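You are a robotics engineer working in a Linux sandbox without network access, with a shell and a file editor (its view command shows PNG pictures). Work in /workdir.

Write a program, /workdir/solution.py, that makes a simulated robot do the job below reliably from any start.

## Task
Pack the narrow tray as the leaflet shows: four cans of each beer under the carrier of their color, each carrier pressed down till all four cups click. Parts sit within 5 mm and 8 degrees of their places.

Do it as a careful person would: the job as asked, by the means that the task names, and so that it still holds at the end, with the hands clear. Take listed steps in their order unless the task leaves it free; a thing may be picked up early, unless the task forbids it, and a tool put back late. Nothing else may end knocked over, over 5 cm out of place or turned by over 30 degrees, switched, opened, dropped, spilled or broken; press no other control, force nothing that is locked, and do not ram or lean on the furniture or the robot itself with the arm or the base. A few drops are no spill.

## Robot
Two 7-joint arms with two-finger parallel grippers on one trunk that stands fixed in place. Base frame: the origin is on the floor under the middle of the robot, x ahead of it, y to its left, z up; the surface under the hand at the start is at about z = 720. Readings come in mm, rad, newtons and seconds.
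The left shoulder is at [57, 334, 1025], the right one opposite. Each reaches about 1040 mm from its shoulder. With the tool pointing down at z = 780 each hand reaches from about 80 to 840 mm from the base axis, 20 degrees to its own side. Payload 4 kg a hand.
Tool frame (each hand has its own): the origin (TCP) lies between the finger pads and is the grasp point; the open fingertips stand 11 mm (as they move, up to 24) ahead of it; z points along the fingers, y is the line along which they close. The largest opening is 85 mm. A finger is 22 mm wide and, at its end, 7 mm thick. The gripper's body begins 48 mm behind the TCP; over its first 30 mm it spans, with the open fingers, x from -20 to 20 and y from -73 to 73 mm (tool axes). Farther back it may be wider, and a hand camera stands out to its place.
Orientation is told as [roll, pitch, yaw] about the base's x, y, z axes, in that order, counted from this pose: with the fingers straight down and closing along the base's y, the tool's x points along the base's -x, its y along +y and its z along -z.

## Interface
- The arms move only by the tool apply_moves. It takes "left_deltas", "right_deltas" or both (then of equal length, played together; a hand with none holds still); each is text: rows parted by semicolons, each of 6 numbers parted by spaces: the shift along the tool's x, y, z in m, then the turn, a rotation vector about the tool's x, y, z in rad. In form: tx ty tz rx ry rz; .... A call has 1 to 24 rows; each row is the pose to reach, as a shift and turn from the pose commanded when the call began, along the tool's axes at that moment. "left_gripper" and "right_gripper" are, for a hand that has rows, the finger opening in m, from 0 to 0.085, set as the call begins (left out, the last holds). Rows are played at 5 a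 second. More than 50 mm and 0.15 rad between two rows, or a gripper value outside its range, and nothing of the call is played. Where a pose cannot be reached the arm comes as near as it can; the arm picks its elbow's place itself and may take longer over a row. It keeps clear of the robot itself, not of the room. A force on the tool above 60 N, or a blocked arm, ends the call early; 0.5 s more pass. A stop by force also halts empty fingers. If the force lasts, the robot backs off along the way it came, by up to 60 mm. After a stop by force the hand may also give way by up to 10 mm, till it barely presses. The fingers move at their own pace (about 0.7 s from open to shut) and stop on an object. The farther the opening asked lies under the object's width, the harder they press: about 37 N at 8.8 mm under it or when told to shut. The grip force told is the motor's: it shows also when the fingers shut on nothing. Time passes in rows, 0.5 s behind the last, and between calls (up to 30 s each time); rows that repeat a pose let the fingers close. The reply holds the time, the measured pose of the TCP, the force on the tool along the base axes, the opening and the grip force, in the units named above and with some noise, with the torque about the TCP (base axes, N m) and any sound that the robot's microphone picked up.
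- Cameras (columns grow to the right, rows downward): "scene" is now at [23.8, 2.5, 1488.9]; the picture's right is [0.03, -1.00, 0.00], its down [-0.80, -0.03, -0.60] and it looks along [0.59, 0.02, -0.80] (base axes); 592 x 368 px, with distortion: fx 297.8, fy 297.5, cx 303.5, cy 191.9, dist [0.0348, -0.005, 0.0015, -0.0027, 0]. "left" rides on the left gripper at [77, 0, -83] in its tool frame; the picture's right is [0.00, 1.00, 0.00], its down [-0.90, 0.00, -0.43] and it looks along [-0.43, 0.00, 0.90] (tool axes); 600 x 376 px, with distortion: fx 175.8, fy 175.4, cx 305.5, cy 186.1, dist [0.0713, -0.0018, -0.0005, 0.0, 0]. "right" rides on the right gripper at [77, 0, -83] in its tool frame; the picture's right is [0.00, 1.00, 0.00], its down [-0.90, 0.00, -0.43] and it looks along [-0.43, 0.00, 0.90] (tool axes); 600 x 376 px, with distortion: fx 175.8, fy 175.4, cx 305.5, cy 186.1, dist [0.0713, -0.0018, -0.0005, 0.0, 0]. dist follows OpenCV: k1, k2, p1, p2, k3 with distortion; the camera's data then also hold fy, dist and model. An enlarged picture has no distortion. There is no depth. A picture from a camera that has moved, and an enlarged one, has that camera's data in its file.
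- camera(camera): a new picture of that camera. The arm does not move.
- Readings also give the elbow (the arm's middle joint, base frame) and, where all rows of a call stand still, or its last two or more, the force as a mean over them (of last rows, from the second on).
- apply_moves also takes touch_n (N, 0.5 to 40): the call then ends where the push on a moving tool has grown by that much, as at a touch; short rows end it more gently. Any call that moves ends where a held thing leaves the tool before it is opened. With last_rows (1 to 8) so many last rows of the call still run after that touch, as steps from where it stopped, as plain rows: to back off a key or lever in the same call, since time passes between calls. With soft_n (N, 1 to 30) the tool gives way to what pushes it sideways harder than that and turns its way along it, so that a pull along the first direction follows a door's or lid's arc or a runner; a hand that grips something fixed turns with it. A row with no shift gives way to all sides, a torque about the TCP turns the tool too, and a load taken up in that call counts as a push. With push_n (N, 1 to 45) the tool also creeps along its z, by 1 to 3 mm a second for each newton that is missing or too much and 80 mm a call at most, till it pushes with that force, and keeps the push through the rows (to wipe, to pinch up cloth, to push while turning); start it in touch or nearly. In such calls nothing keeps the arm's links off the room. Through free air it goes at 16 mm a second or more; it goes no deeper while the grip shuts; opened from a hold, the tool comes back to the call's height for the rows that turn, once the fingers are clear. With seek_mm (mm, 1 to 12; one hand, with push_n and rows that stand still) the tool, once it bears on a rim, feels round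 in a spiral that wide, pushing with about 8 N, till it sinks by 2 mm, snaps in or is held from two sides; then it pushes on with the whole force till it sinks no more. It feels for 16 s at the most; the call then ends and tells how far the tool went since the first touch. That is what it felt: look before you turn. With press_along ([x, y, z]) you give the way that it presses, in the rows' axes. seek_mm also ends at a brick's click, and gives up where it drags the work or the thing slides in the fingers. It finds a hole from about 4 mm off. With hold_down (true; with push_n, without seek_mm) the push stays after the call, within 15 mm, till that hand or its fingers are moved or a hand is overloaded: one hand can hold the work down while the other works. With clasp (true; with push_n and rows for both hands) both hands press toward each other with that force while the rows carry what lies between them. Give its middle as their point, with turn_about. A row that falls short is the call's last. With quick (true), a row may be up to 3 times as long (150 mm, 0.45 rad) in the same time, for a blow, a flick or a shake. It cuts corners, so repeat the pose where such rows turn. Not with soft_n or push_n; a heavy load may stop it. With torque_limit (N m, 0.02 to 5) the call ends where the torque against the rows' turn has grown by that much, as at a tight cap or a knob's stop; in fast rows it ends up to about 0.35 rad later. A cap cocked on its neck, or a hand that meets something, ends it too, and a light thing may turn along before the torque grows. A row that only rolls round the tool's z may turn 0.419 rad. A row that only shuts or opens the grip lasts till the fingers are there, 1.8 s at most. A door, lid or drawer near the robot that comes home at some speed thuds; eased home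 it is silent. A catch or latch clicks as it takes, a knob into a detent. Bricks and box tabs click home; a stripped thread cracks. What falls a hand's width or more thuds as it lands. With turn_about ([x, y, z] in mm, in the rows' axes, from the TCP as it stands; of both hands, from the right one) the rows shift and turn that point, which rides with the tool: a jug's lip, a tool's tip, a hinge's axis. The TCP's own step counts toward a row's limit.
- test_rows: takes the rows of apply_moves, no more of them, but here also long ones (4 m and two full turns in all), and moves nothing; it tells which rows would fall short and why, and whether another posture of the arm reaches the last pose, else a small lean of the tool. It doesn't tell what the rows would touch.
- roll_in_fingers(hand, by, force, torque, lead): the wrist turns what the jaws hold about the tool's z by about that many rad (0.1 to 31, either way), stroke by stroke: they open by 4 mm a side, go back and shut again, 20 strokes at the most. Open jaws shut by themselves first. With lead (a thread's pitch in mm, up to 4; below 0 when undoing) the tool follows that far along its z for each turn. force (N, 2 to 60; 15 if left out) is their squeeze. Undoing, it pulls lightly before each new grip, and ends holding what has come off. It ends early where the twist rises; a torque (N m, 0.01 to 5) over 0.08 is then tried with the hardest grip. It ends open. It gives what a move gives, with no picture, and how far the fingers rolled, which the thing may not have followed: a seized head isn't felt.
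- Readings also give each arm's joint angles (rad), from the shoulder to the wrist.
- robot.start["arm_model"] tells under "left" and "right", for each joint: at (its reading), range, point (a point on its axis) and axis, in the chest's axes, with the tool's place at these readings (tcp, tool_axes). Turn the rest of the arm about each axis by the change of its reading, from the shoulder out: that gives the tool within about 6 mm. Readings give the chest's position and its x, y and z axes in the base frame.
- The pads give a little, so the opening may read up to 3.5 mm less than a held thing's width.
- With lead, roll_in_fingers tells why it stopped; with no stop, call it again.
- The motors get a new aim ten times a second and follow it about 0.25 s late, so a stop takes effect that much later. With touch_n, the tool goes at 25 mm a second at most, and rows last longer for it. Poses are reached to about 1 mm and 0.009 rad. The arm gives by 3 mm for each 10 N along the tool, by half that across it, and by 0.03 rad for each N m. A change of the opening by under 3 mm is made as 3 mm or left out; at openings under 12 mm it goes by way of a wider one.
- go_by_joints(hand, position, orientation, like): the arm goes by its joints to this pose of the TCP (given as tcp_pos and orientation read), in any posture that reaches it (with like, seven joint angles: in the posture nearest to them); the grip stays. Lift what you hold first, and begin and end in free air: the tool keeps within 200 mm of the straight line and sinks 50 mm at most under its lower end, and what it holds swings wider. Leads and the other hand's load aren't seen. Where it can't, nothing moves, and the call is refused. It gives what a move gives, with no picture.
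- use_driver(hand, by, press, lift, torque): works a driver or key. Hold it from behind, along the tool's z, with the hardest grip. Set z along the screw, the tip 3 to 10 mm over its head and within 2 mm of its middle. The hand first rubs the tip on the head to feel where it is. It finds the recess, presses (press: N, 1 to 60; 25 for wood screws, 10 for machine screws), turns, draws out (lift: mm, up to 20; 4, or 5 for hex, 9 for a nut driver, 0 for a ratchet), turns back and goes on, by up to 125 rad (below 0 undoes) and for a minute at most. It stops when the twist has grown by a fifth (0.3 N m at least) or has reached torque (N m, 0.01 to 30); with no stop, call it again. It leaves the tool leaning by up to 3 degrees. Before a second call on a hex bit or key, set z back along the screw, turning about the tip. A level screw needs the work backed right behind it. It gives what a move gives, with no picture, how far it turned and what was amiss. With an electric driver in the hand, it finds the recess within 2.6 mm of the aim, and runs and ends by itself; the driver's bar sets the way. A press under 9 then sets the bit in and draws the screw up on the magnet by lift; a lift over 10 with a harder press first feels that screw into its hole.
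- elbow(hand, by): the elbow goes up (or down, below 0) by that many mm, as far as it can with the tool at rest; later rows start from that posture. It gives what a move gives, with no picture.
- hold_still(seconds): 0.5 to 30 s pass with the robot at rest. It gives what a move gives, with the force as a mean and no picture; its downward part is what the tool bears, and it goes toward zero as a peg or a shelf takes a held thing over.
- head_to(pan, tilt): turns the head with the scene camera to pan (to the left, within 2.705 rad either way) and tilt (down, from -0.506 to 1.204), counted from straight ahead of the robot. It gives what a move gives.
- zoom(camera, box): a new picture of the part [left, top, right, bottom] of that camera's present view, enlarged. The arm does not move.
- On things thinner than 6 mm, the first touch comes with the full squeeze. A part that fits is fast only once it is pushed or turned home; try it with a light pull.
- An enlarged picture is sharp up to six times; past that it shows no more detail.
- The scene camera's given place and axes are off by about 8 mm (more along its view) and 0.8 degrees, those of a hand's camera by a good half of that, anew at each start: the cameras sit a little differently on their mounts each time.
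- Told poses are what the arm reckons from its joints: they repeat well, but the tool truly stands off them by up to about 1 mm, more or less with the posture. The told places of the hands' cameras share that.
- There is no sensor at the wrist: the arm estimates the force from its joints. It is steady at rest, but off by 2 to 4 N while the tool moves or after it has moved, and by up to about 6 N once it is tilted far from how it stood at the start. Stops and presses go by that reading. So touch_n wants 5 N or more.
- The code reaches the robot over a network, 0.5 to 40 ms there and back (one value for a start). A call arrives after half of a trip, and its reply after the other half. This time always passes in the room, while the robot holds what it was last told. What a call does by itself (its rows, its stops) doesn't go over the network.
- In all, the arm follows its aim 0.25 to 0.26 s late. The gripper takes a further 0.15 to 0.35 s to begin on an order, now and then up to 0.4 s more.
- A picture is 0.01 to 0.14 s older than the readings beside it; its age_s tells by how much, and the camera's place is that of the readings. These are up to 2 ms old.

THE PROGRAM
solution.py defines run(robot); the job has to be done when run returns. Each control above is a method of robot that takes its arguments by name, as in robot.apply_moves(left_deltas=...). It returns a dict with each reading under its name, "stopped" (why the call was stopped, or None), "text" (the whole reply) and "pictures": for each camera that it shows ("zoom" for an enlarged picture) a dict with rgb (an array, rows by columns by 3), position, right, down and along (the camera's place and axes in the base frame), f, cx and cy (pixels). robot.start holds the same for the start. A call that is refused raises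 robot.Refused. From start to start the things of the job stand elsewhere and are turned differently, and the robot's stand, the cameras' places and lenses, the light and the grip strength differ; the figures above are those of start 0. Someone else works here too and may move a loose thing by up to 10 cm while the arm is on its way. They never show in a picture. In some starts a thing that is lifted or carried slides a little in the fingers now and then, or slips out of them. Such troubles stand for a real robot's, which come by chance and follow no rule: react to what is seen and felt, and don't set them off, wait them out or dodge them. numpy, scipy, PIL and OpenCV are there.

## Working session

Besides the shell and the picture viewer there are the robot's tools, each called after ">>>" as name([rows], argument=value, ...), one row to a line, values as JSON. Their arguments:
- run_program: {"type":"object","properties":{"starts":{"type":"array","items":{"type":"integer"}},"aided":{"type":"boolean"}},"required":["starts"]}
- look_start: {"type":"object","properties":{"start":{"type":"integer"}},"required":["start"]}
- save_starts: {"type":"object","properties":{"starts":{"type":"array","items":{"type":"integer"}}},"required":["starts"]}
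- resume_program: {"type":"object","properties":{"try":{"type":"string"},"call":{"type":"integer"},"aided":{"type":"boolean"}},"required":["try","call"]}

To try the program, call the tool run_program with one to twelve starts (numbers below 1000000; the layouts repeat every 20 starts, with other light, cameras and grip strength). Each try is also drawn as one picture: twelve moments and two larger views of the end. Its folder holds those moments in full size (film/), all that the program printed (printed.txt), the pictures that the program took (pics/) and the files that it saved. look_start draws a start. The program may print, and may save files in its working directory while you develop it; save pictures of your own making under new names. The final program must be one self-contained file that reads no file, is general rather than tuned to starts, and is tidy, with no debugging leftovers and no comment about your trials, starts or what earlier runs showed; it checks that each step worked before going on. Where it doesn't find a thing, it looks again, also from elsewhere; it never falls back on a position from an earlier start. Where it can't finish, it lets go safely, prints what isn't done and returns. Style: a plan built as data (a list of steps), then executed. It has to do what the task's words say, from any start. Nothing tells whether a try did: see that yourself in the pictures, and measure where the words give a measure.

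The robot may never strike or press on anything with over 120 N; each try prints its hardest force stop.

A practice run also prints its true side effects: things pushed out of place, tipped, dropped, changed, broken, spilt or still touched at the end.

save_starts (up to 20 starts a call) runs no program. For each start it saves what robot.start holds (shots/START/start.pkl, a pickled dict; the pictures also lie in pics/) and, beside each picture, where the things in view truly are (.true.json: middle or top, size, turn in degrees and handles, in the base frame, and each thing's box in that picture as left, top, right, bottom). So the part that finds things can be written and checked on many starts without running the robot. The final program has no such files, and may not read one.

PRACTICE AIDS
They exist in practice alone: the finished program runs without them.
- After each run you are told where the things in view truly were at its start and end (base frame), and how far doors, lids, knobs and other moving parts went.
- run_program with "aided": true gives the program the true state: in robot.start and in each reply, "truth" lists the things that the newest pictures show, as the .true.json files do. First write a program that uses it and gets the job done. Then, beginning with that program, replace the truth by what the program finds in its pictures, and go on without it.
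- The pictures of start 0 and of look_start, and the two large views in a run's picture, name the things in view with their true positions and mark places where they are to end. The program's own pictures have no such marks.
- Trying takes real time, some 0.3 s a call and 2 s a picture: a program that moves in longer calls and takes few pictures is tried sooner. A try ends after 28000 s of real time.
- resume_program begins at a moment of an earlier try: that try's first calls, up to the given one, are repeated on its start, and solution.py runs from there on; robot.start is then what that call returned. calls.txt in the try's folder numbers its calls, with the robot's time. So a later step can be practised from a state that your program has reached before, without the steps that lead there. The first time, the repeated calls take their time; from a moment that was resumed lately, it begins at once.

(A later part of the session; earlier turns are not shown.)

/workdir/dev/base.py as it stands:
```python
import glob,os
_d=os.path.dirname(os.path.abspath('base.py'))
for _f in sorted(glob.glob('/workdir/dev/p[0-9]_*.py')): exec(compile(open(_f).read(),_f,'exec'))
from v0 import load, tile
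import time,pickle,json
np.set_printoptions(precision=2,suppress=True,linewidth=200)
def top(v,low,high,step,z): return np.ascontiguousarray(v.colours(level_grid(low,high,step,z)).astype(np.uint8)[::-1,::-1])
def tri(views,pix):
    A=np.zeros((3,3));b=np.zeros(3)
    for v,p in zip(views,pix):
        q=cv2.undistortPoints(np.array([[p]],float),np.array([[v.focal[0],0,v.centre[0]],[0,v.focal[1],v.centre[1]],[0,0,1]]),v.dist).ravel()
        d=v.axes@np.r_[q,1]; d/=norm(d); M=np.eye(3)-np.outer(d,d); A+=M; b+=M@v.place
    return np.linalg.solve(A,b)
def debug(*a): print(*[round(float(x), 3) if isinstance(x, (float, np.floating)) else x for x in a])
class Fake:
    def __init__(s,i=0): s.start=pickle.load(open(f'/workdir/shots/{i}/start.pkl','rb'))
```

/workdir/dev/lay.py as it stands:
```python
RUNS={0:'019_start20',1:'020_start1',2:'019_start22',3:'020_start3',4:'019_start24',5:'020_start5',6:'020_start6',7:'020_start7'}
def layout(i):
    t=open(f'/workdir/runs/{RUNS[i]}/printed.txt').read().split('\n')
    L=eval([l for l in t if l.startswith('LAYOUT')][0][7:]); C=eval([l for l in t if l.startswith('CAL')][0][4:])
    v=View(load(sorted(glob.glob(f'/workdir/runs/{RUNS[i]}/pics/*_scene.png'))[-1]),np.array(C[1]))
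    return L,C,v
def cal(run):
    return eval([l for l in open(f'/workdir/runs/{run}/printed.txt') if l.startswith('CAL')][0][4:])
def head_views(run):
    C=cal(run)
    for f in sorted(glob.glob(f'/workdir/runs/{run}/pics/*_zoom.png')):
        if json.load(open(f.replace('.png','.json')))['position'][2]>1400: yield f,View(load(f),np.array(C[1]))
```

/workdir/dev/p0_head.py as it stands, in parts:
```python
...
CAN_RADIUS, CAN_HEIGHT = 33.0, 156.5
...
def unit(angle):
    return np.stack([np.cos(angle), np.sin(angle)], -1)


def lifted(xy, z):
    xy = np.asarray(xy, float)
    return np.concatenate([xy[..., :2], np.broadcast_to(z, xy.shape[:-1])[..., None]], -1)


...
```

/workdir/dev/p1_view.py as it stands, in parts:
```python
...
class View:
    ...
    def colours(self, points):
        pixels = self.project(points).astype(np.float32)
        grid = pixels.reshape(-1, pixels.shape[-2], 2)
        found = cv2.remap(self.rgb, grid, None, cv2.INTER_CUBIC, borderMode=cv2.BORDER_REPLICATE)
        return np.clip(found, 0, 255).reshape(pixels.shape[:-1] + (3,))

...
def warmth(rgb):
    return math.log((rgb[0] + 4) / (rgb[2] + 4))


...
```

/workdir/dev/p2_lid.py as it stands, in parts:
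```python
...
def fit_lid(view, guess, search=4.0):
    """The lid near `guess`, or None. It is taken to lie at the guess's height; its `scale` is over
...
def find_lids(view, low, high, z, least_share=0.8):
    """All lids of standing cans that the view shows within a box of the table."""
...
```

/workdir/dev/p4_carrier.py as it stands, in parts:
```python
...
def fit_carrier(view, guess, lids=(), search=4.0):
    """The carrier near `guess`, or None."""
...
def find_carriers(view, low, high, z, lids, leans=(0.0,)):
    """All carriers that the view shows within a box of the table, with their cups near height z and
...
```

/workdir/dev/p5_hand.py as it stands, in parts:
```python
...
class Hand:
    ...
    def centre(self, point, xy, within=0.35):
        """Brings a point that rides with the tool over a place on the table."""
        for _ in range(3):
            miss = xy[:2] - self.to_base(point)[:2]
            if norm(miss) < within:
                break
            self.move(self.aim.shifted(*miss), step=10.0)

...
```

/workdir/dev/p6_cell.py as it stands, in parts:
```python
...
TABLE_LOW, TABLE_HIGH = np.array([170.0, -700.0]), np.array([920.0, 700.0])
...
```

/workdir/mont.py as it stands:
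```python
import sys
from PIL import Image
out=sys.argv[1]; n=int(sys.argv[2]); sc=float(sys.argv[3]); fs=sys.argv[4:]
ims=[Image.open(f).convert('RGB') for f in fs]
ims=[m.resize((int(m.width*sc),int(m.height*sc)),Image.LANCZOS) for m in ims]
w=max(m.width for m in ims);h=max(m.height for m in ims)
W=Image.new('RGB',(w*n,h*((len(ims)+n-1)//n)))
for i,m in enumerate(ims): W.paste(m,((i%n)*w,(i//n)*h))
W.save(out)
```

```bash
cd /workdir/runs; for s in 40 41 42 43 44 45 46 47; do echo "== $s"; grep -v "the tray isn't seen" 029_start$s/printed.txt | grep "Setback\|short\|lag\|swing\|laid\|held\|thud\|not in reach\|touched" | cut -c1-200; done
```

```text
== 40
lag [-1.27 -1.14  1.4 ] 2.208
lag [-0.9  -1.47  1.55] 2.314
short [-0.9  -1.47  1.55] 2.314 [-0. -0. -0.] [ 0.17  0.99 -0.88  0.94  0.7   1.46  1.34]
lag [-2.55  1.23 -0.04] 2.838
short [-2.35  1.03 -0.04] 2.572 [ 0.  0. -0.] [ 0.16  1.16 -1.41  0.81  1.17  1.74  3.02]
not in reach left [ 25.66 -56.84   8.  ]
not in reach left [ 10.66 -56.84   8.  ]
lag [1.79 1.1  0.7 ] 2.216
lag [2.27 0.05 0.62] 2.352
short [2.37 0.25 0.62] 2.46 [0. 0. 0.] [ 0.21  1.21 -1.24  0.99  1.13  1.26  3.  ]
lag [-2.    1.4  -2.14] 3.248
short [-1.7   1.2  -2.24] 3.059 [ 0.  0. -0.] [-1.37  0.68 -1.71  1.49  0.68  1.72  2.68]
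lag [ 0.44 -0.96  2.4 ] 2.622
short [ 0.44 -0.96  2.2 ] 2.441 [ 0. -0. -0.] [ 0.46  1.06 -0.91  0.73  0.76  1.58  1.28]
lag [-0.4   0.8  -2.14] 2.321
short [-0.4   0.7  -2.34] 2.477 [ 0.    0.01 -0.01] [-1.36  0.7  -1.73  1.49  0.69  1.73  2.66]
lag [ 2.38 -1.09  1.13] 2.852
short [ 2.58 -0.99  1.53] 3.159 [ 0.    0.01 -0.  ] [ 0.17  0.89 -1.05  1.65  0.85  1.11  1.68]
 held [-0.25 -0.41 -2.07] -0.106 [0.58 0.61] 0.824
 laid True [-1.11 -1.27 -1.67] [2.   0.84]
lag [-2.9   0.9  -2.34] 3.835
short [-2.7   0.8  -2.34] 3.663 [-0.    0.   -0.01] [-1.4   0.58 -1.59  1.5   0.58  1.64  2.79]
Setback while trying to lay the orange carrier on its cans: the orange carrier doesn't lie square on its cans
Setback while trying to lay the orange carrier on its cans: the orange carrier isn't seen
Setback while trying to lay the orange carrier on its cans: the orange carrier isn't seen
Setback while trying to lay the orange carrier on its cans: the orange carrier isn't seen
Setback while trying to lay the orange carrier on its cans: the orange carrier isn't seen
Setback while trying to lay the orange carrier on its cans: the orange carrier isn't seen
== 41
swing left [ 400.  500. 1100.] [ 1.77 -0.83  1.2   1.53  0.8   1.87  2.52]
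swing left [ 502.79  357.69 1047.13] [-2.46 -0.77 -1.55  1.43 -0.77  1.69  1.27]
swing right [ 492.31 -305.78 1045.6 ] [-2.34 -0.6  -1.77  1.47 -0.59  1.54  1.15]
lag [-2.1   0.77  0.1 ] 2.236
short [-2.1   0.87  0.2 ] 2.279 [0.   0.01 0.  ] [ 0.11  0.98 -1.2   1.22  0.9   1.48  2.72]
lag [ 1.6  -1.3  -1.62] 2.621
short [ 1.6  -1.3  -1.62] 2.621 [0.01 0.   0.  ] [-1.38  0.58 -1.58  1.48  0.58  1.65  2.8 ]
lag [-0.2   1.99  1.78] 2.676
short [-0.2   2.29  1.68] 2.845 [0.01 0.01 0.  ] [-0.35  0.97 -1.15  1.17  0.85  1.47  2.47]
lag [-1.41 -1.67 -0.5 ] 2.244
short [-1.41 -1.67 -0.6 ] 2.268 [ 0.  0. -0.] [ 0.11  0.92 -1.24  1.41  0.86  1.41  2.42]
lag [-2.06 -0.95  0.28] 2.283
short [-2.16 -0.85  0.28] 2.335 [-0.   -0.01  0.  ] [-1.58  0.39 -1.43  2.32  0.53  0.84  2.3 ]
lag [ 1.3   0.2  -1.92] 2.327
short [ 1.6   0.   -2.22] 2.736 [-0.   -0.01 -0.  ] [-1.36  0.5  -1.45  1.48  0.5   1.6   2.88]
lag [-0.63  0.    2.5 ] 2.58
short [-0.83 -0.1   2.7 ] 2.829 [-0. -0. -0.] [ 0.28  0.94 -1.17  1.27  0.84  1.44  2.72]
lag [-1.17  0.   -2.  ] 2.316
short [-1.17 -0.2  -1.9 ] 2.239 [ 0.01  0.01 -0.01] [-0.28  0.87 -1.42  1.74  0.89  1.35  2.58]
lag [2.3  0.   0.48] 2.35
short [2.5  0.4  0.28] 2.547 [0.01 0.01 0.  ] [-1.36  0.68 -1.72  1.48  0.69  1.72  2.68]
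lag [-2.38  0.51  0.6 ] 2.51
short [-2.48  0.51  0.3 ] 2.553 [ 0.01  0.01 -0.  ] [-0.26  0.96 -1.39  1.55  0.96  1.43  2.59]
lag [ 2.5  -1.   -0.22] 2.701
short [ 2.6  -0.8  -0.22] 2.729 [0.01 0.01 0.  ] [-1.35  0.71 -1.74  1.48  0.71  1.75  2.66]
lag [ 0.46  1.07 -2.16] 2.452
short [ 0.16  0.77 -2.26] 2.391 [ 0.   -0.01  0.  ] [-0.24  0.75 -1.06  1.5   0.67  1.29  2.4 ]
 held [ 0.18 -0.2  -1.16] 0.175 [ 0.38 -0.15] 0.743
 laid True [-1.48  0.21 -2.1 ] [ 1.31 -0.07]
 held [-0.25 -0.1  -1.15] -0.029 [-0.27 -0.36] 0.746
 laid True [-1.47  0.34 -1.71] [ 1.31 -0.07]
lag [-6.63 -2.21 -1.68] 7.185
short [-6.53 -2.11 -1.18] 6.96 [0.01 0.   0.  ] [ 0.75  0.91 -0.88  1.43  0.89  1.18  1.34]
 held [ 0.19 -0.51  0.21] 0.053 [-0.01  0.27] 0.705
 laid True [-0.39  0.83  1.39] [ 0.69 -0.45]
== 42
lag [ 1.14 -1.88 -0.28] 2.213
short [ 1.14 -1.88 -0.28] 2.213 [0.   0.01 0.  ] [-0.5   0.52 -0.79  2.13  0.95  0.63  1.75]
lag [-1.8   1.5   1.52] 2.794
short [-1.6   2.3   1.42] 3.142 [ 0.  0. -0.] [-1.36  0.7  -1.75  1.49  0.7   1.75  2.64]
lag [ 2.29 -2.25 -2.3 ] 3.949
short [ 2.39 -2.15 -1.9 ] 3.734 [-0.01 -0.   -0.01] [ 0.43  1.19 -1.24  0.57  1.1   1.73  2.92]
lag [-3.2   1.7   1.62] 3.97
short [-3.1   2.    1.52] 3.991 [-0.    0.   -0.01] [-1.35  0.74 -1.8   1.49  0.74  1.78  2.6 ]
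lag [ 3.52 -1.32 -2.58] 4.562
short [ 3.52 -1.42 -2.58] 4.592 [-0.   -0.   -0.01] [ 0.73  1.15 -1.16  0.66  1.08  1.56  2.57]
lag [-0.32 -0.94  1.97] 2.21
lag [-3.2   0.4   1.02] 3.383
short [-2.9   0.7   0.92] 3.123 [0. 0. 0.] [-1.38  0.63 -1.66  1.49  0.63  1.69  2.73]
not in reach left [ 20.67 -61.83  14.  ]
not in reach left [  5.67 -61.83  14.  ]
lag [ 1.74 -0.21 -1.8 ] 2.514
lag [ 1.66 -0.82 -2.5 ] 3.115
short [ 1.66 -0.82 -2.1 ] 2.804 [-0. -0.  0.] [ 0.42  1.12 -1.14  0.73  1.    1.51  2.88]
lag [-2.7  -0.1   0.02] 2.702
short [-2.7  -0.2   0.02] 2.707 [0.01 0.01 0.  ] [-1.4   0.59 -1.61  1.49  0.59  1.65  2.77]
lag [ 4.79  1.27 -1.72] 5.247
short [ 4.89  1.37 -1.32] 5.249 [0.   0.   0.01] [ 0.24  0.92 -1.02  1.57  0.99  1.08  2.02]
 held [ 0.51  0.24 -0.85] 0.057 [-0.06 -0.15] 0.781
 laid True [-0.19 -0.27 -0.04] [0.84 0.37]
 held [ 0.64 -1.01 -0.63] 0.001 [-0.35 -0.37] 0.756
 laid True [-0.84 -0.03 -0.13] [ 0.95 -0.41]
 held [ 1.36  0.76 -1.33] 6.719 [-0.12  0.04] 0.762
 held [-0.33  0.05  0.13] 0.003 [-0.2  -0.02] 0.817
 laid True [-0.3   0.89 -0.07] [ 0.95 -0.41]
== 43
swing left [ 400.  500. 1100.] [ 0.54  0.36  1.44  1.54 -0.35  1.56 -2.45]
swing left [ 489.13  429.56 1047.33] [-2.63 -0.86 -1.41  1.44 -0.87  1.78  1.38]
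swing right [ 447.   -207.48 1045.3 ] [-2.05 -0.48 -1.86  1.55 -0.46  1.45  1.06]
  REPLY t=278.4 stopped in row 9 (left hand): the held thing left the tool; the commanded pose is now the measured one
Setback while trying to stand two blue cans in column 3 of the tray: the left hand was stopped: stopped in row 9 (left hand): the held thing left the tool; the commanded pose is now the measured one
lag [-2.35 -1.25  1.3 ] 2.965
short [-2.35 -1.25  1.2 ] 2.923 [-0.01 -0.   -0.01] [ 0.19  1.03 -1.09  0.96  0.86  1.54  2.81]
lag [ 1.5   1.3  -1.38] 2.42
short [ 1.8   1.   -1.48] 2.538 [-0.   -0.   -0.01] [-1.37  0.51 -1.47  1.48  0.51  1.61  2.88]
lag [-1.49 -0.93  1.9 ] 2.587
lag [-1.52 -0.93  1.6 ] 2.399
short [-1.62 -0.83  1.3 ] 2.241 [-0.01 -0.01 -0.  ] [ 0.26  0.83 -0.81  1.19  0.58  1.34  1.08]
  REPLY t=502.4 stopped in row 9 (right hand): the held thing left the tool; the commanded pose is now the measured one
Setback while trying to stand two white cans in column 6 of the tray: the right hand was stopped: stopped in row 9 (right hand): the held thing left the tool; the commanded pose is now the measured on
 held [-0.08  0.45 -0.53] 0.006 [-0.17  0.24] 0.758
 laid True [ 0.07 -1.36 -0.97] [-0.2  1.6]
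lag [ 1.    0.3  -2.08] 2.331
short [ 1.3   0.1  -2.08] 2.458 [-0. -0.  0.] [-1.37  0.51 -1.47  1.48  0.51  1.6   2.87]
lag [-0.59 -0.42  2.23] 2.338
short [-0.39 -0.32  2.43] 2.476 [-0.   -0.   -0.01] [ 0.45  0.75 -0.89  1.74  0.7   0.99  1.53]
 held [-0.05  0.24 -0.55] 0.008 [0.16 0.12] 0.787
 laid True [-0.52 -1.5  -0.67] [-0.2  1.6]
lag [ 1.1  -0.1  -2.48] 2.719
short [ 1.    1.   -2.48] 2.858 [-0.   -0.01 -0.  ] [-1.37  0.52 -1.48  1.48  0.52  1.61  2.87]
lag [-1.53 -0.59 -1.93] 2.536
short [-1.63 -0.59 -1.63] 2.383 [ 0.   -0.01 -0.  ] [ 0.99  1.03 -0.79  1.08  0.96  1.29  1.5 ]
 held [-0.55  0.31 -0.14] -0.073 [-0.11 -0.46] 0.752
 laid True [-1.02 -0.64  0.3 ] [0.44 0.61]
== 44
lag [ 1.84 -1.53  0.22] 2.402
short [ 1.74 -1.33  0.32] 2.213 [-0. -0.  0.] [ 0.3   1.08 -0.76  0.86  0.67  1.39  1.36]
lag [-2.8   0.5  -0.42] 2.874
short [-2.    1.1  -0.52] 2.34 [-0.  0.  0.] [-1.39  0.51 -1.5   1.49  0.51  1.6   2.86]
lag [ 2.19 -0.46 -0.05] 2.241
short [ 2.19 -0.56 -0.05] 2.263 [-0. -0.  0.] [ 0.17  1.1  -1.13  1.16  0.95  1.41  2.76]
lag [-2.7   0.5  -0.42] 2.777
short [-2.7   0.5  -0.32] 2.764 [-0.  0.  0.] [-1.4   0.54 -1.54  1.49  0.54  1.62  2.83]
lag [ 2.49  0.46 -0.62] 2.606
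short [ 2.69 -0.04 -0.32] 2.708 [-0.    0.   -0.01] [ 0.68  1.04 -1.02  0.86  0.84  1.56  2.54]
lag [-2.4  -0.4  -0.22] 2.443
short [-2.2  -0.3  -0.22] 2.231 [-0. -0.  0.] [-1.38  0.44 -1.38  1.49  0.43  1.57  2.95]
lag [ 2.18 -1.05  0.1 ] 2.422
short [ 2.18 -1.05  0.3 ] 2.438 [-0.   -0.01  0.  ] [-0.06  0.78 -0.88  1.36  0.6   1.28  1.51]
lag [2.09 0.36 0.68] 2.229
lag [-2.4   0.7   0.08] 2.501
short [-2.1   0.8   0.08] 2.249 [-0.01  0.    0.  ] [-1.39  0.59 -1.6   1.49  0.59  1.66  2.77]
lag [-2.45 -2.21 -0.22] 3.306
short [-2.35 -2.21  0.18] 3.231 [-0.  0. -0.] [-0.17  0.99 -1.1   1.08  0.93  1.39  2.39]
lag [-1.03  0.86  1.9 ] 2.325
short [-1.03  0.86  2.3 ] 2.662 [-0.   -0.   -0.01] [ 0.59  1.16 -1.13  0.58  1.03  1.56  2.82]
lag [ 1.7   1.2  -2.82] 3.501
short [ 1.7   1.2  -2.72] 3.421 [-0.01 -0.   -0.  ] [-1.36  0.64 -1.65  1.48  0.64  1.69  2.73]
lag [ 2.11 -0.72  0.68] 2.328
short [ 2.01 -0.82  0.68] 2.273 [-0.  0.  0.] [-0.72  0.83 -1.19  1.52  0.78  1.32  2.32]
lag [-2.6   0.6  -0.92] 2.821
short [-1.9   0.6  -1.52] 2.503 [-0.01  0.    0.01] [-1.39  0.59 -1.6   1.49  0.59  1.65  2.77]
lag [ 1.44 -1.3   1.78] 2.636
short [ 1.44 -1.3   1.58] 2.505 [-0.    0.    0.01] [-0.7   1.09 -1.09  1.18  0.93  1.37  2.46]
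lag [-1.4   1.5  -1.32] 2.437
short [-1.4   1.6  -1.32] 2.5 [-0.01  0.    0.  ] [-1.38  0.64 -1.67  1.49  0.64  1.69  2.71]
lag [4.64 0.28 1.25] 4.815
short [4.64 0.28 1.25] 4.815 [-0.01  0.    0.  ] [-0.06  0.8  -1.07  1.85  0.84  1.02  1.77]
 held [ 0.04 -0.88 -0.18] -0.207 [0.   0.04] 0.77
 laid True [-0.56 -1.16  0.16] [1.14 0.01]
lag [-4.9  -0.5  -2.12] 5.361
short [-4.7  -0.2  -2.22] 5.2 [-0.01  0.    0.  ] [-1.41  0.55 -1.55  1.5   0.55  1.62  2.82]
lag [-2.19 -1.83  1.14] 3.075
short [-2.69 -1.53  0.84] 3.209 [-0.  0. -0.] [ 0.07  0.97 -1.12  0.89  0.84  1.64  2.3 ]
lag [ 2.4   1.3  -2.22] 3.515
short [ 2.6   1.3  -1.72] 3.375 [-0. -0. -0.] [-1.37  0.57 -1.55  1.48  0.57  1.64  2.81]
 held [ 0.66  0.17 -1.08] 0.125 [-0.29  0.37] 0.711
 laid True [-1.02  0.28  0.36] [1.14 0.01]
 held [ 0.86 -0.32 -1.  ] -0.142 [-0.24 -0.18] 0.703
lag [ 0.07  2.08 -1.39] 2.503
short [ 0.07  2.08 -1.39] 2.503 [0.   0.   0.01] [-0.3   0.84 -1.01  1.36  0.71  1.31  2.42]
 laid True [-0.38 -0.06  0.01] [1.14 0.01]
== 45
swing left [ 525.49  312.69 1047.27] [-2.42 -0.76 -1.63  1.35 -0.77  1.68  1.24]
swing right [ 520.95 -341.97 1045.85] [-2.48 -0.72 -1.7   1.37 -0.71  1.64  1.21]
lag [1.48 0.66 1.8 ] 2.424
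short [1.48 0.56 2.  ] 2.553 [-0.01  0.01  0.  ] [ 0.31  1.03 -1.18  1.04  0.92  1.55  2.86]
lag [-1.1  -0.5  -2.15] 2.469
short [-2.   -0.5  -2.15] 2.981 [-0. -0.  0.] [-1.38  0.57 -1.57  1.49  0.57  1.64  2.8 ]
lag [ 2.05 -0.3   2.3 ] 3.092
short [ 2.05 -0.3   2.  ] 2.876 [-0.   -0.01  0.  ] [ 0.43  1.06 -0.87  0.7   0.72  1.58  1.46]
lag [-1.7  -0.6  -1.75] 2.515
short [-1.5  -0.2  -1.75] 2.316 [-0. -0.  0.] [-1.39  0.55 -1.55  1.49  0.55  1.63  2.82]
lag [-2.29  0.03 -0.3 ] 2.314
short [-2.29 -0.07 -0.4 ] 2.33 [-0.01  0.    0.  ] [ 0.16  1.03 -1.15  1.02  0.91  1.54  2.97]
lag [2.52 0.67 1.05] 2.808
short [2.52 0.67 0.95] 2.773 [-0.01  0.01 -0.  ] [-0.78  0.82 -1.04  1.75  0.81  1.06  2.29]
lag [-2.05 -0.46 -1.8 ] 2.768
short [-2.15 -0.56 -1.6 ] 2.739 [-0.01  0.    0.  ] [ 0.22  0.81 -0.84  1.28  0.59  1.3   1.26]
lag [ 2.11 -0.01  0.9 ] 2.292
short [ 2.11 -0.01  1.  ] 2.333 [-0. -0.  0.] [ 0.12  0.95 -0.82  1.22  0.68  1.24  1.34]
lag [-3.    0.4  -0.95] 3.173
short [-2.7   0.4  -1.05] 2.926 [-0.  0.  0.] [-1.4   0.5  -1.49  1.49  0.5   1.59  2.88]
lag [-0.94  0.47 -2.35] 2.579
lag [1.2  0.   2.35] 2.636
short [ 1.3  -0.1   2.25] 2.598 [-0.    0.    0.01] [-1.38  0.52 -1.49  1.48  0.52  1.61  2.86]
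lag [ 1.75 -0.65  1.65] 2.488
short [ 1.75 -0.45  1.65] 2.443 [-0.    0.    0.01] [-0.45  0.95 -1.03  1.27  0.79  1.34  2.38]
lag [-1.2   0.3  -2.15] 2.483
short [-1.    0.5  -2.25] 2.515 [-0. -0.  0.] [-1.38  0.53 -1.51  1.49  0.53  1.61  2.85]
lag [-1.72  0.64 -3.1 ] 3.603
short [-1.82  0.44 -2.9 ] 3.452 [-0.   -0.01  0.  ] [ 0.4   1.12 -1.14  0.77  0.98  1.49  3.05]
lag [2.1  0.2  2.95] 3.624
short [ 2.4  -0.1   2.85] 3.725 [-0.01  0.    0.01] [-1.35  0.65 -1.67  1.47  0.66  1.71  2.71]
lag [-2.18  0.47 -3.  ] 3.742
short [-2.28  0.37 -3.  ] 3.79 [-0.    0.01  0.  ] [ 0.54  1.04 -0.89  0.79  0.74  1.55  1.19]
lag [ 2.4  -1.3   3.15] 4.166
short [ 1.5  -0.4   3.25] 3.599 [-0.    0.01  0.01] [-1.36  0.64 -1.67  1.47  0.65  1.7   2.72]
lag [-1.11  0.86 -2.2 ] 2.609
short [-1.01  1.06 -2.  ] 2.477 [-0.    0.    0.01] [ 0.34  0.83 -0.97  1.67  0.78  1.07  1.59]
 held [ 0.1   0.06 -1.25] -0.304 [-0.02  0.41] 0.677
lag [ 1.1  -1.41  1.3 ] 2.207
short [ 1.1  -1.51  1.3 ] 2.272 [-0.01  0.01  0.01] [-0.09  0.84 -1.04  1.39  0.73  1.32  2.11]
 laid True [-0.39 -0.55 -1.01] [1.05 0.52]
lag [ 2.5  -0.7  -1.08] 2.813
short [ 2.6  -1.   -0.78] 2.894 [-0.01 -0.    0.  ] [ 0.15  0.89 -0.95  1.15  0.69  1.42  2.19]
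 held [ 0.19 -0.   -0.76] 0.088 [-0.17 -0.4 ] 0.732
 laid True [-0.5   0.26 -0.21] [0.37 0.01]
lag [-3.3   0.6  -0.35] 3.373
short [-3.    0.9  -0.25] 3.142 [-0. -0.  0.] [-1.39  0.5  -1.48  1.49  0.5   1.6   2.87]
lag [ 3.24 -0.52 -0.8 ] 3.375
short [ 3.54 -1.22  0.  ] 3.742 [-0.01 -0.    0.  ] [ 0.28  0.97 -0.99  0.81  0.76  1.64  2.21]
lag [-2.3   1.9  -0.95] 3.132
short [-3.4   1.1  -1.15] 3.755 [-0.   -0.01  0.  ] [-1.38  0.46 -1.42  1.49  0.45  1.58  2.92]
lag [3.42 0.32 0.45] 3.465
short [3.72 0.32 0.85] 3.83 [-0.01 -0.    0.  ] [ 0.6   0.86 -0.85  1.49  0.85  1.12  1.47]
lag [-1.2  -1.64 -0.98] 2.251
 held [0.19 0.01 0.33] 5.511 [-0.81 -0.02] 0.79
lag [-1.8  -1.27 -0.81] 2.349
short [-1.7  -1.37 -0.51] 2.243 [-0.01 -0.   -0.  ] [-0.2   0.73 -0.99  1.57  0.75  1.13  2.13]
 held [ 0.08  0.32 -0.04] 0.035 [-0.27 -0.05] 0.798
 laid True [-0.26  0.37 -0.29] [0.37 0.01]
lag [-1.6   1.6   0.05] 2.263
short [-1.7   1.4   0.05] 2.203 [-0. -0. -0.] [-1.38  0.51 -1.49  1.49  0.51  1.61  2.86]
== 46
swing right [ 552.94 -381.42 1045.54] [-2.63 -0.84 -1.62  1.24 -0.85  1.75  1.24]
lag [2.02 0.36 1.6 ] 2.598
short [2.12 0.36 1.5 ] 2.618 [-0.01  0.01  0.  ] [ 0.31  1.04 -1.17  1.02  0.92  1.54  2.82]
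lag [-2.4  -0.7  -1.85] 3.109
short [-2.2  -0.3  -1.95] 2.954 [-0.  0.  0.] [-1.4   0.56 -1.57  1.5   0.56  1.63  2.8 ]
lag [1.87 0.32 1.8 ] 2.614
short [1.87 0.12 1.9 ] 2.668 [-0.    0.01  0.  ] [ 0.43  1.05 -0.81  0.69  0.68  1.57  1.42]
lag [-1.8  -0.4  -1.35] 2.284
lag [-2.2   0.   -0.95] 2.396
short [-2.1   0.1  -0.95] 2.306 [0. 0. 0.] [-1.4   0.51 -1.49  1.49  0.51  1.59  2.87]
lag [-2.47 -0.57 -0.3 ] 2.555
short [-2.47 -0.57 -0.1 ] 2.539 [-0. -0. -0.] [ 0.21  0.83 -0.88  1.26  0.62  1.32  1.31]
lag [2.4  0.2  0.15] 2.413
short [2.5  0.2  0.05] 2.509 [-0.01  0.    0.  ] [-1.37  0.51 -1.48  1.48  0.51  1.61  2.88]
lag [-3.43 -0.55 -1.  ] 3.619
short [-3.43 -0.65 -1.  ] 3.635 [-0.01 -0.    0.  ] [ 0.4   1.21 -1.42  0.74  1.23  1.6   3.06]
lag [ 3.2   1.5  -0.35] 3.551
short [ 3.2   1.   -0.35] 3.371 [-0.01  0.   -0.  ] [-1.3   0.81 -1.87  1.48  0.81  1.84  2.54]
lag [-3.3  -0.4  -0.01] 3.327
short [-3.4  -0.4  -0.01] 3.426 [-0.01  0.    0.  ] [ 0.52  1.07 -1.03  0.79  0.85  1.58  1.21]
lag [ 3.2   0.3  -0.15] 3.217
short [ 3.3   0.1  -0.05] 3.302 [-0.01  0.   -0.  ] [-1.31  0.8  -1.84  1.48  0.79  1.83  2.56]
lag [-2.59 -0.65  0.72] 2.767
short [-2.49 -0.35  1.02] 2.715 [-0.01  0.   -0.  ] [ 0.29  0.89 -1.08  1.68  0.86  1.13  1.52]
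 held [ 0.19 -1.19 -0.09] -0.121 [-0.07 -0.31] 0.736
 laid True [-0.35 -0.07  0.26] [ 0.28 -0.84]
lag [ 2.3   0.5  -1.15] 2.619
short [ 2.4   0.7  -1.15] 2.751 [-0.01  0.    0.  ] [-1.36  0.64 -1.65  1.48  0.65  1.69  2.73]
lag [-0.77 -1.81  1.01] 2.21
short [-0.97 -1.51  1.31] 2.22 [-0.    0.01 -0.  ] [-0.13  0.89 -1.18  1.16  0.81  1.55  2.27]
lag [ 1.2   1.4  -2.05] 2.756
short [ 1.3   1.5  -2.15] 2.925 [-0.01  0.   -0.  ] [-1.38  0.57 -1.57  1.49  0.57  1.64  2.81]
lag [ 0.86  0.55 -2.53] 2.728
short [ 0.76  0.05 -2.43] 2.547 [-0. -0. -0.] [ 0.14  0.88 -0.94  1.17  0.69  1.41  2.14]
 held [ 0.41  0.12 -1.48] -0.106 [-0.61  0.22] 0.734
 laid True [-0.88  0.79  0.03] [ 0.64 -1.07]
== 47
swing left [ 455.14  403.1  1047.52] [-2.46 -0.66 -1.54  1.56 -0.66  1.59  1.27]
swing right [ 460.71 -262.29 1045.55] [-2.22 -0.46 -1.93  1.55 -0.43  1.44  1.03]
lag [ 2.34 -0.24  0.8 ] 2.483
short [ 2.34 -0.24  1.  ] 2.555 [-0.  0.  0.] [ 0.51  1.03 -1.1   0.98  0.87  1.53  2.77]
lag [-1.5   1.3  -1.12] 2.281
short [-2.5   0.2  -1.32] 2.836 [0. 0. 0.] [-1.4   0.55 -1.55  1.49  0.55  1.62  2.83]
lag [2.49 0.18 0.29] 2.518
short [2.39 0.08 0.59] 2.468 [-0.   -0.01  0.  ] [ 0.61  1.04 -0.75  0.69  0.62  1.56  1.35]
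lag [-2.6   0.   -1.52] 3.014
short [-2.4   0.2  -1.52] 2.85 [-0.   -0.01 -0.  ] [-1.38  0.5  -1.46  1.49  0.49  1.6   2.88]
lag [-0.85 -1.53 -1.42] 2.255
lag [ 0.46 -2.09 -1.52] 2.627
short [ 0.36 -1.99 -1.42] 2.473 [-0.    0.   -0.01] [-1.67  0.47 -1.4   2.27  0.61  0.88  2.3 ]
lag [0.74 1.26 3.4 ] 3.699
short [0.74 1.16 3.3 ] 3.574 [0.   0.01 0.  ] [ 0.28  0.98 -1.08  1.07  0.83  1.49  2.82]
lag [-2.6   0.4  -3.32] 4.239
short [-2.3   0.   -3.42] 4.125 [-0.    0.01 -0.01] [-1.41  0.55 -1.55  1.5   0.54  1.61  2.83]
lag [ 2.34 -1.2   2.9 ] 3.912
short [ 2.34 -1.2   3.  ] 3.986 [-0.    0.01  0.  ] [ 0.27  0.91 -1.12  1.27  0.81  1.42  2.53]
lag [-1.9   1.5  -3.42] 4.194
short [-1.9   1.4  -3.42] 4.159 [ 0.    0.01 -0.  ] [-1.4   0.53 -1.52  1.5   0.53  1.6   2.85]
  REPLY t=498.6 stopped in row 8 (right hand): the held thing left the tool; the commanded pose is now the measured one
Setback while trying to stand two white cans in column 6 of the tray: the right hand was stopped: stopped in row 8 (right hand): the held thing left the tool; the commanded pose is now the measured on
lag [ 2.12 -0.99  0.67] 2.431
short [ 2.22 -0.89  0.87] 2.542 [ 0.    0.01 -0.  ] [ 0.28  0.71 -0.79  2.09  0.84  0.68  1.49]
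 held [ 0.67  0.01 -0.12] 0.501 [-0.12 -0.23] 0.803
 laid True [-0.29 -0.67 -0.15] [0.58 0.81]
lag [-2.3   1.2  -1.12] 2.827
short [-2.1   1.2  -1.12] 2.667 [ 0.    0.01 -0.  ] [-1.4   0.51 -1.5   1.49  0.51  1.6   2.87]
lag [ 2.23 -1.52 -1.83] 3.262
short [ 2.53 -1.32 -1.53] 3.24 [ 0.  0. -0.] [ 0.56  0.83 -0.87  1.58  0.71  1.06  1.51]
 held [-0.7  -0.13 -1.39] 0.01 [-0.68 -0.07] 0.744
 laid True [-0.64 -0.34 -0.15] [0.58 0.81]
lag [-2.2   1.6  -1.32] 3.026
short [-2.    1.3  -1.52] 2.831 [-0.  0.  0.] [-1.4   0.51 -1.49  1.49  0.51  1.6   2.87]
lag [ 0.2  -1.   -2.12] 2.356
short [-0.5   0.3  -2.22] 2.299 [ 0.  0. -0.] [-1.39  0.53 -1.51  1.49  0.52  1.61  2.85]
 held [ 0.06 -0.12  0.37] 3.896 [-0.57  0.16] 0.745
 held [-0.43 -0.02 -0.01] 0.074 [0.19 0.03] 0.789
 laid True [-0.61  0.04  0.38] [0.4  0.32]
```

```bash
cd /workdir/runs/029_start40; python3 /workdir/mont.py /tmp/m.png 2 1.0 $(ls pics/*.png | tail -5 | head -4)
```

```text
(no output)
```

View /tmp/m.png

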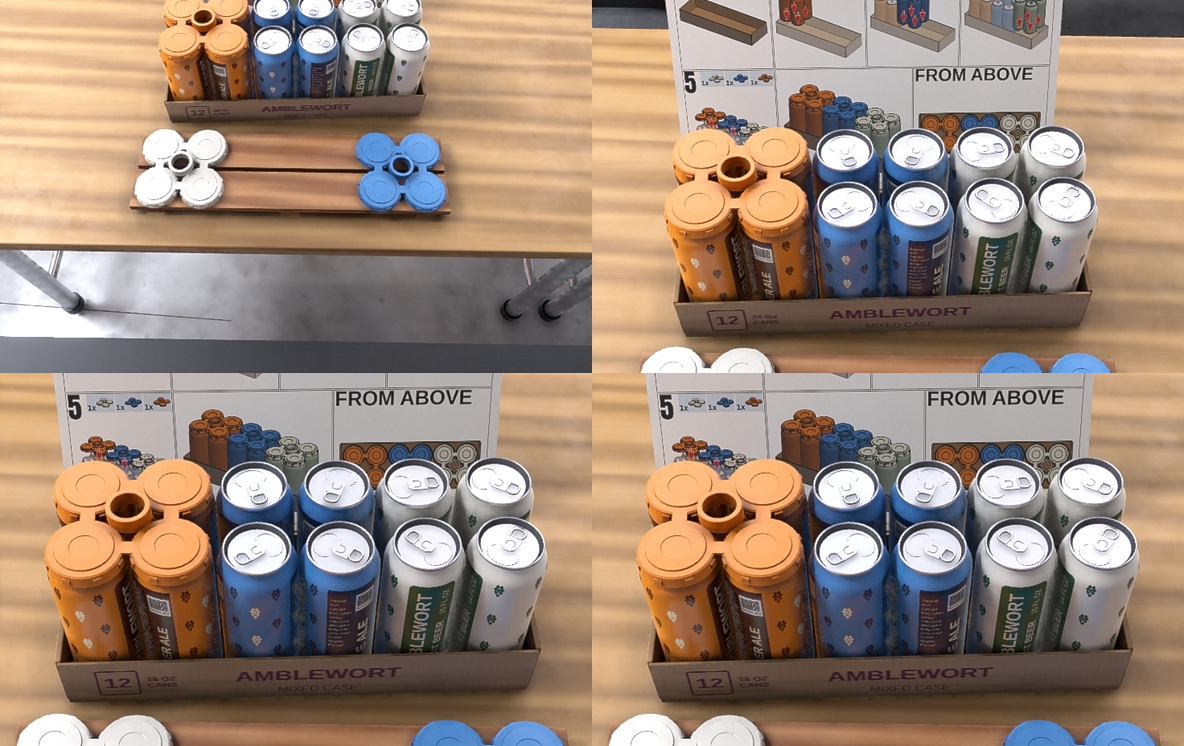

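```bash
cd /workdir/dev; cat > t31.py <<'E'
exec(open('base.py').read()); exec(open('lay.py').read())
import re,sys
log=[]
_cn=colour_name
def colour_name(rgb): log.append(np.array(rgb)); return _cn(rgb)
for s in range(40,48):
    run=f'029_start{s}'; C=cal(run); hv=list(head_views(run)); z=C[0]+CAN_HEIGHT
    out={}
    panels=[]
    for f,v in hv[7:140:9]:
        for lid in find_lids(v,TABLE_LOW,TABLE_HIGH,z):
            log.clear(); l=fit_lid(v,lid.centre,1.0)
            if l: out.setdefault('can '+l.colour,[]).append(warmth(log[-1])); panels.append(np.median(v.colours(lifted(l.centre[:2]+unit(np.linspace(0,6.2,20))*18.5,z-4)),0))
    for f,v in hv[-22:]:
        for zz in (C[0]+31,z+7.6):
            for c in find_carriers(v,(250,-350),(750,350),zz,[]):
                if c.share>0.7:
                    log.clear(); fit_carrier(v,c,(),1.0); out.setdefault('car '+c.colour+('T' if c.centre[2]>800 else 'R'),[]).extend([warmth(x) for x in log]); out[('rgb',c.colour,c.centre[2]>800)]=log[-1] if log else 0
        if len([k for k in out if 'car' in k])>3: break
    print(s,'panel',np.median(panels,0),round(warmth(np.median(panels,0)),2),{k:(round(min(v),2),round(max(v),2)) if isinstance(k,str) else v for k,v in sorted(out.items(),key=str)},flush=True)
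E
time python3 t31.py
```

```text
40 panel [254.63 254.62 254.91] -0.0 {'can blue': (-0.89, -0.75), 'can orange': (0.93, 1.34), 'can white': (0.0, 0.12), 'car blueR': (-0.87, -0.73), 'car whiteR': (-0.0, 0.02), 'car whiteT': (0.5, 0.75), ('rgb', 'blue', np.False_): array([111.69, 167.84, 238.05], dtype=float32), ('rgb', 'white', np.False_): array([252.67, 249.83, 250.58], dtype=float32), ('rgb', 'white', np.True_): array([254.7 , 199.69, 140.24], dtype=float32)}
41 panel [196.77 207.53 216.54] -0.09 {'can blue': (-0.97, -0.69), 'can orange': (1.17, 1.79), 'can white': (-0.01, 0.15), 'car blueT': (-0.8, -0.75), 'car orangeT': (0.94, 1.04), 'car whiteT': (-0.0, 0.02), ('rgb', 'blue', np.True_): array([ 89.03, 141.33, 197.51], dtype=float32), ('rgb', 'orange', np.True_): array([217.04, 149.18,  78.71], dtype=float32), ('rgb', 'white', np.True_): array([215.08, 221.97, 213.94], dtype=float32)}
42 panel [239.65 231.69 228.75] 0.05 {'can blue': (-0.73, -0.52), 'can orange': (0.96, 1.68), 'can white': (0.13, 0.28), 'car blueT': (-0.59, -0.49), 'car orangeT': (0.69, 0.81), 'car whiteT': (0.13, 0.14), ('rgb', 'blue', np.True_): array([103.4 , 142.59, 185.81], dtype=float32), ('rgb', 'orange', np.True_): array([232.29, 157.2 , 101.92], dtype=float32), ('rgb', 'white', np.True_): array([225.18, 214.66, 196.38], dtype=float32)}
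43 panel [236.81 235.87 239.89] -0.01 {'can blue': (-0.79, -0.69), 'can orange': (1.07, 1.69), 'can white': (0.12, 0.2), 'car blueT': (-0.62, -0.5), 'car orangeT': (0.75, 0.93), 'car whiteT': (0.06, 0.09), ('rgb', 'blue', np.True_): array([119.31, 160.08, 211.76], dtype=float32), ('rgb', 'orange', np.True_): array([238.43, 163.67, 108.8 ], dtype=float32), ('rgb', 'white', np.True_): array([236.79, 231.69, 220.74], dtype=float32)}
44 panel [253.39 241.16 239.67] 0.05 {'can blue': (-0.83, -0.66), 'can orange': (1.02, 1.48), 'can white': (0.1, 0.24), 'car blueT': (-0.65, -0.59), 'car orangeT': (0.73, 1.0), 'car whiteT': (0.02, 0.07), ('rgb', 'blue', np.True_): array([120., 171., 227.], dtype=float32), ('rgb', 'orange', np.True_): array([255.  , 175.54,  96.4 ], dtype=float32), ('rgb', 'white', np.True_): array([254.71, 254.12, 240.95], dtype=float32)}
45 panel [195.17 195.18 199.57] -0.02 {'can blue': (-0.93, -0.71), 'can orange': (0.98, 1.87), 'can white': (-0.02, 0.17), 'car blueT': (-0.65, -0.57), 'car orangeT': (0.81, 0.93), 'car whiteT': (0.07, 0.1), ('rgb', 'blue', np.True_): array([ 86.06, 120.13, 159.03], dtype=float32), ('rgb', 'orange', np.True_): array([177.83, 115.58,  72.46], dtype=float32), ('rgb', 'white', np.True_): array([204.79, 199.57, 188.31], dtype=float32)}
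46 panel [241.19 239.22 242.65] -0.01 {'can blue': (-0.66, -0.59), 'can orange': (1.14, 1.59), 'can white': (0.08, 0.19), 'car blueT': (-0.62, -0.55), 'car orangeT': (0.8, 0.91), 'car whiteR': (0.1, 0.14), ('rgb', 'blue', np.True_): array([101.55, 136.56, 178.88], dtype=float32), ('rgb', 'orange', np.True_): array([202.13, 132.27,  82.25], dtype=float32), ('rgb', 'white', np.False_): array([163.09, 154.05, 142.16], dtype=float32)}
47 panel [167.69 175.22 180.87] -0.07 {'can blue': (-1.05, -0.72), 'can orange': (1.02, 1.99), 'can white': (-0.04, 0.1), 'car blueT': (-0.74, -0.65), 'car orangeT': (0.8, 0.96), 'car whiteT': (-0.0, 0.03), ('rgb', 'blue', np.True_): array([ 73.29, 109.19, 151.13], dtype=float32), ('rgb', 'orange', np.True_): array([163.3 , 111.31,  69.29], dtype=float32), ('rgb', 'white', np.True_): array([180.18, 187.75, 178.08], dtype=float32)}
real	4m43.842s
user	8m56.905s
sys	0m5.828s
```

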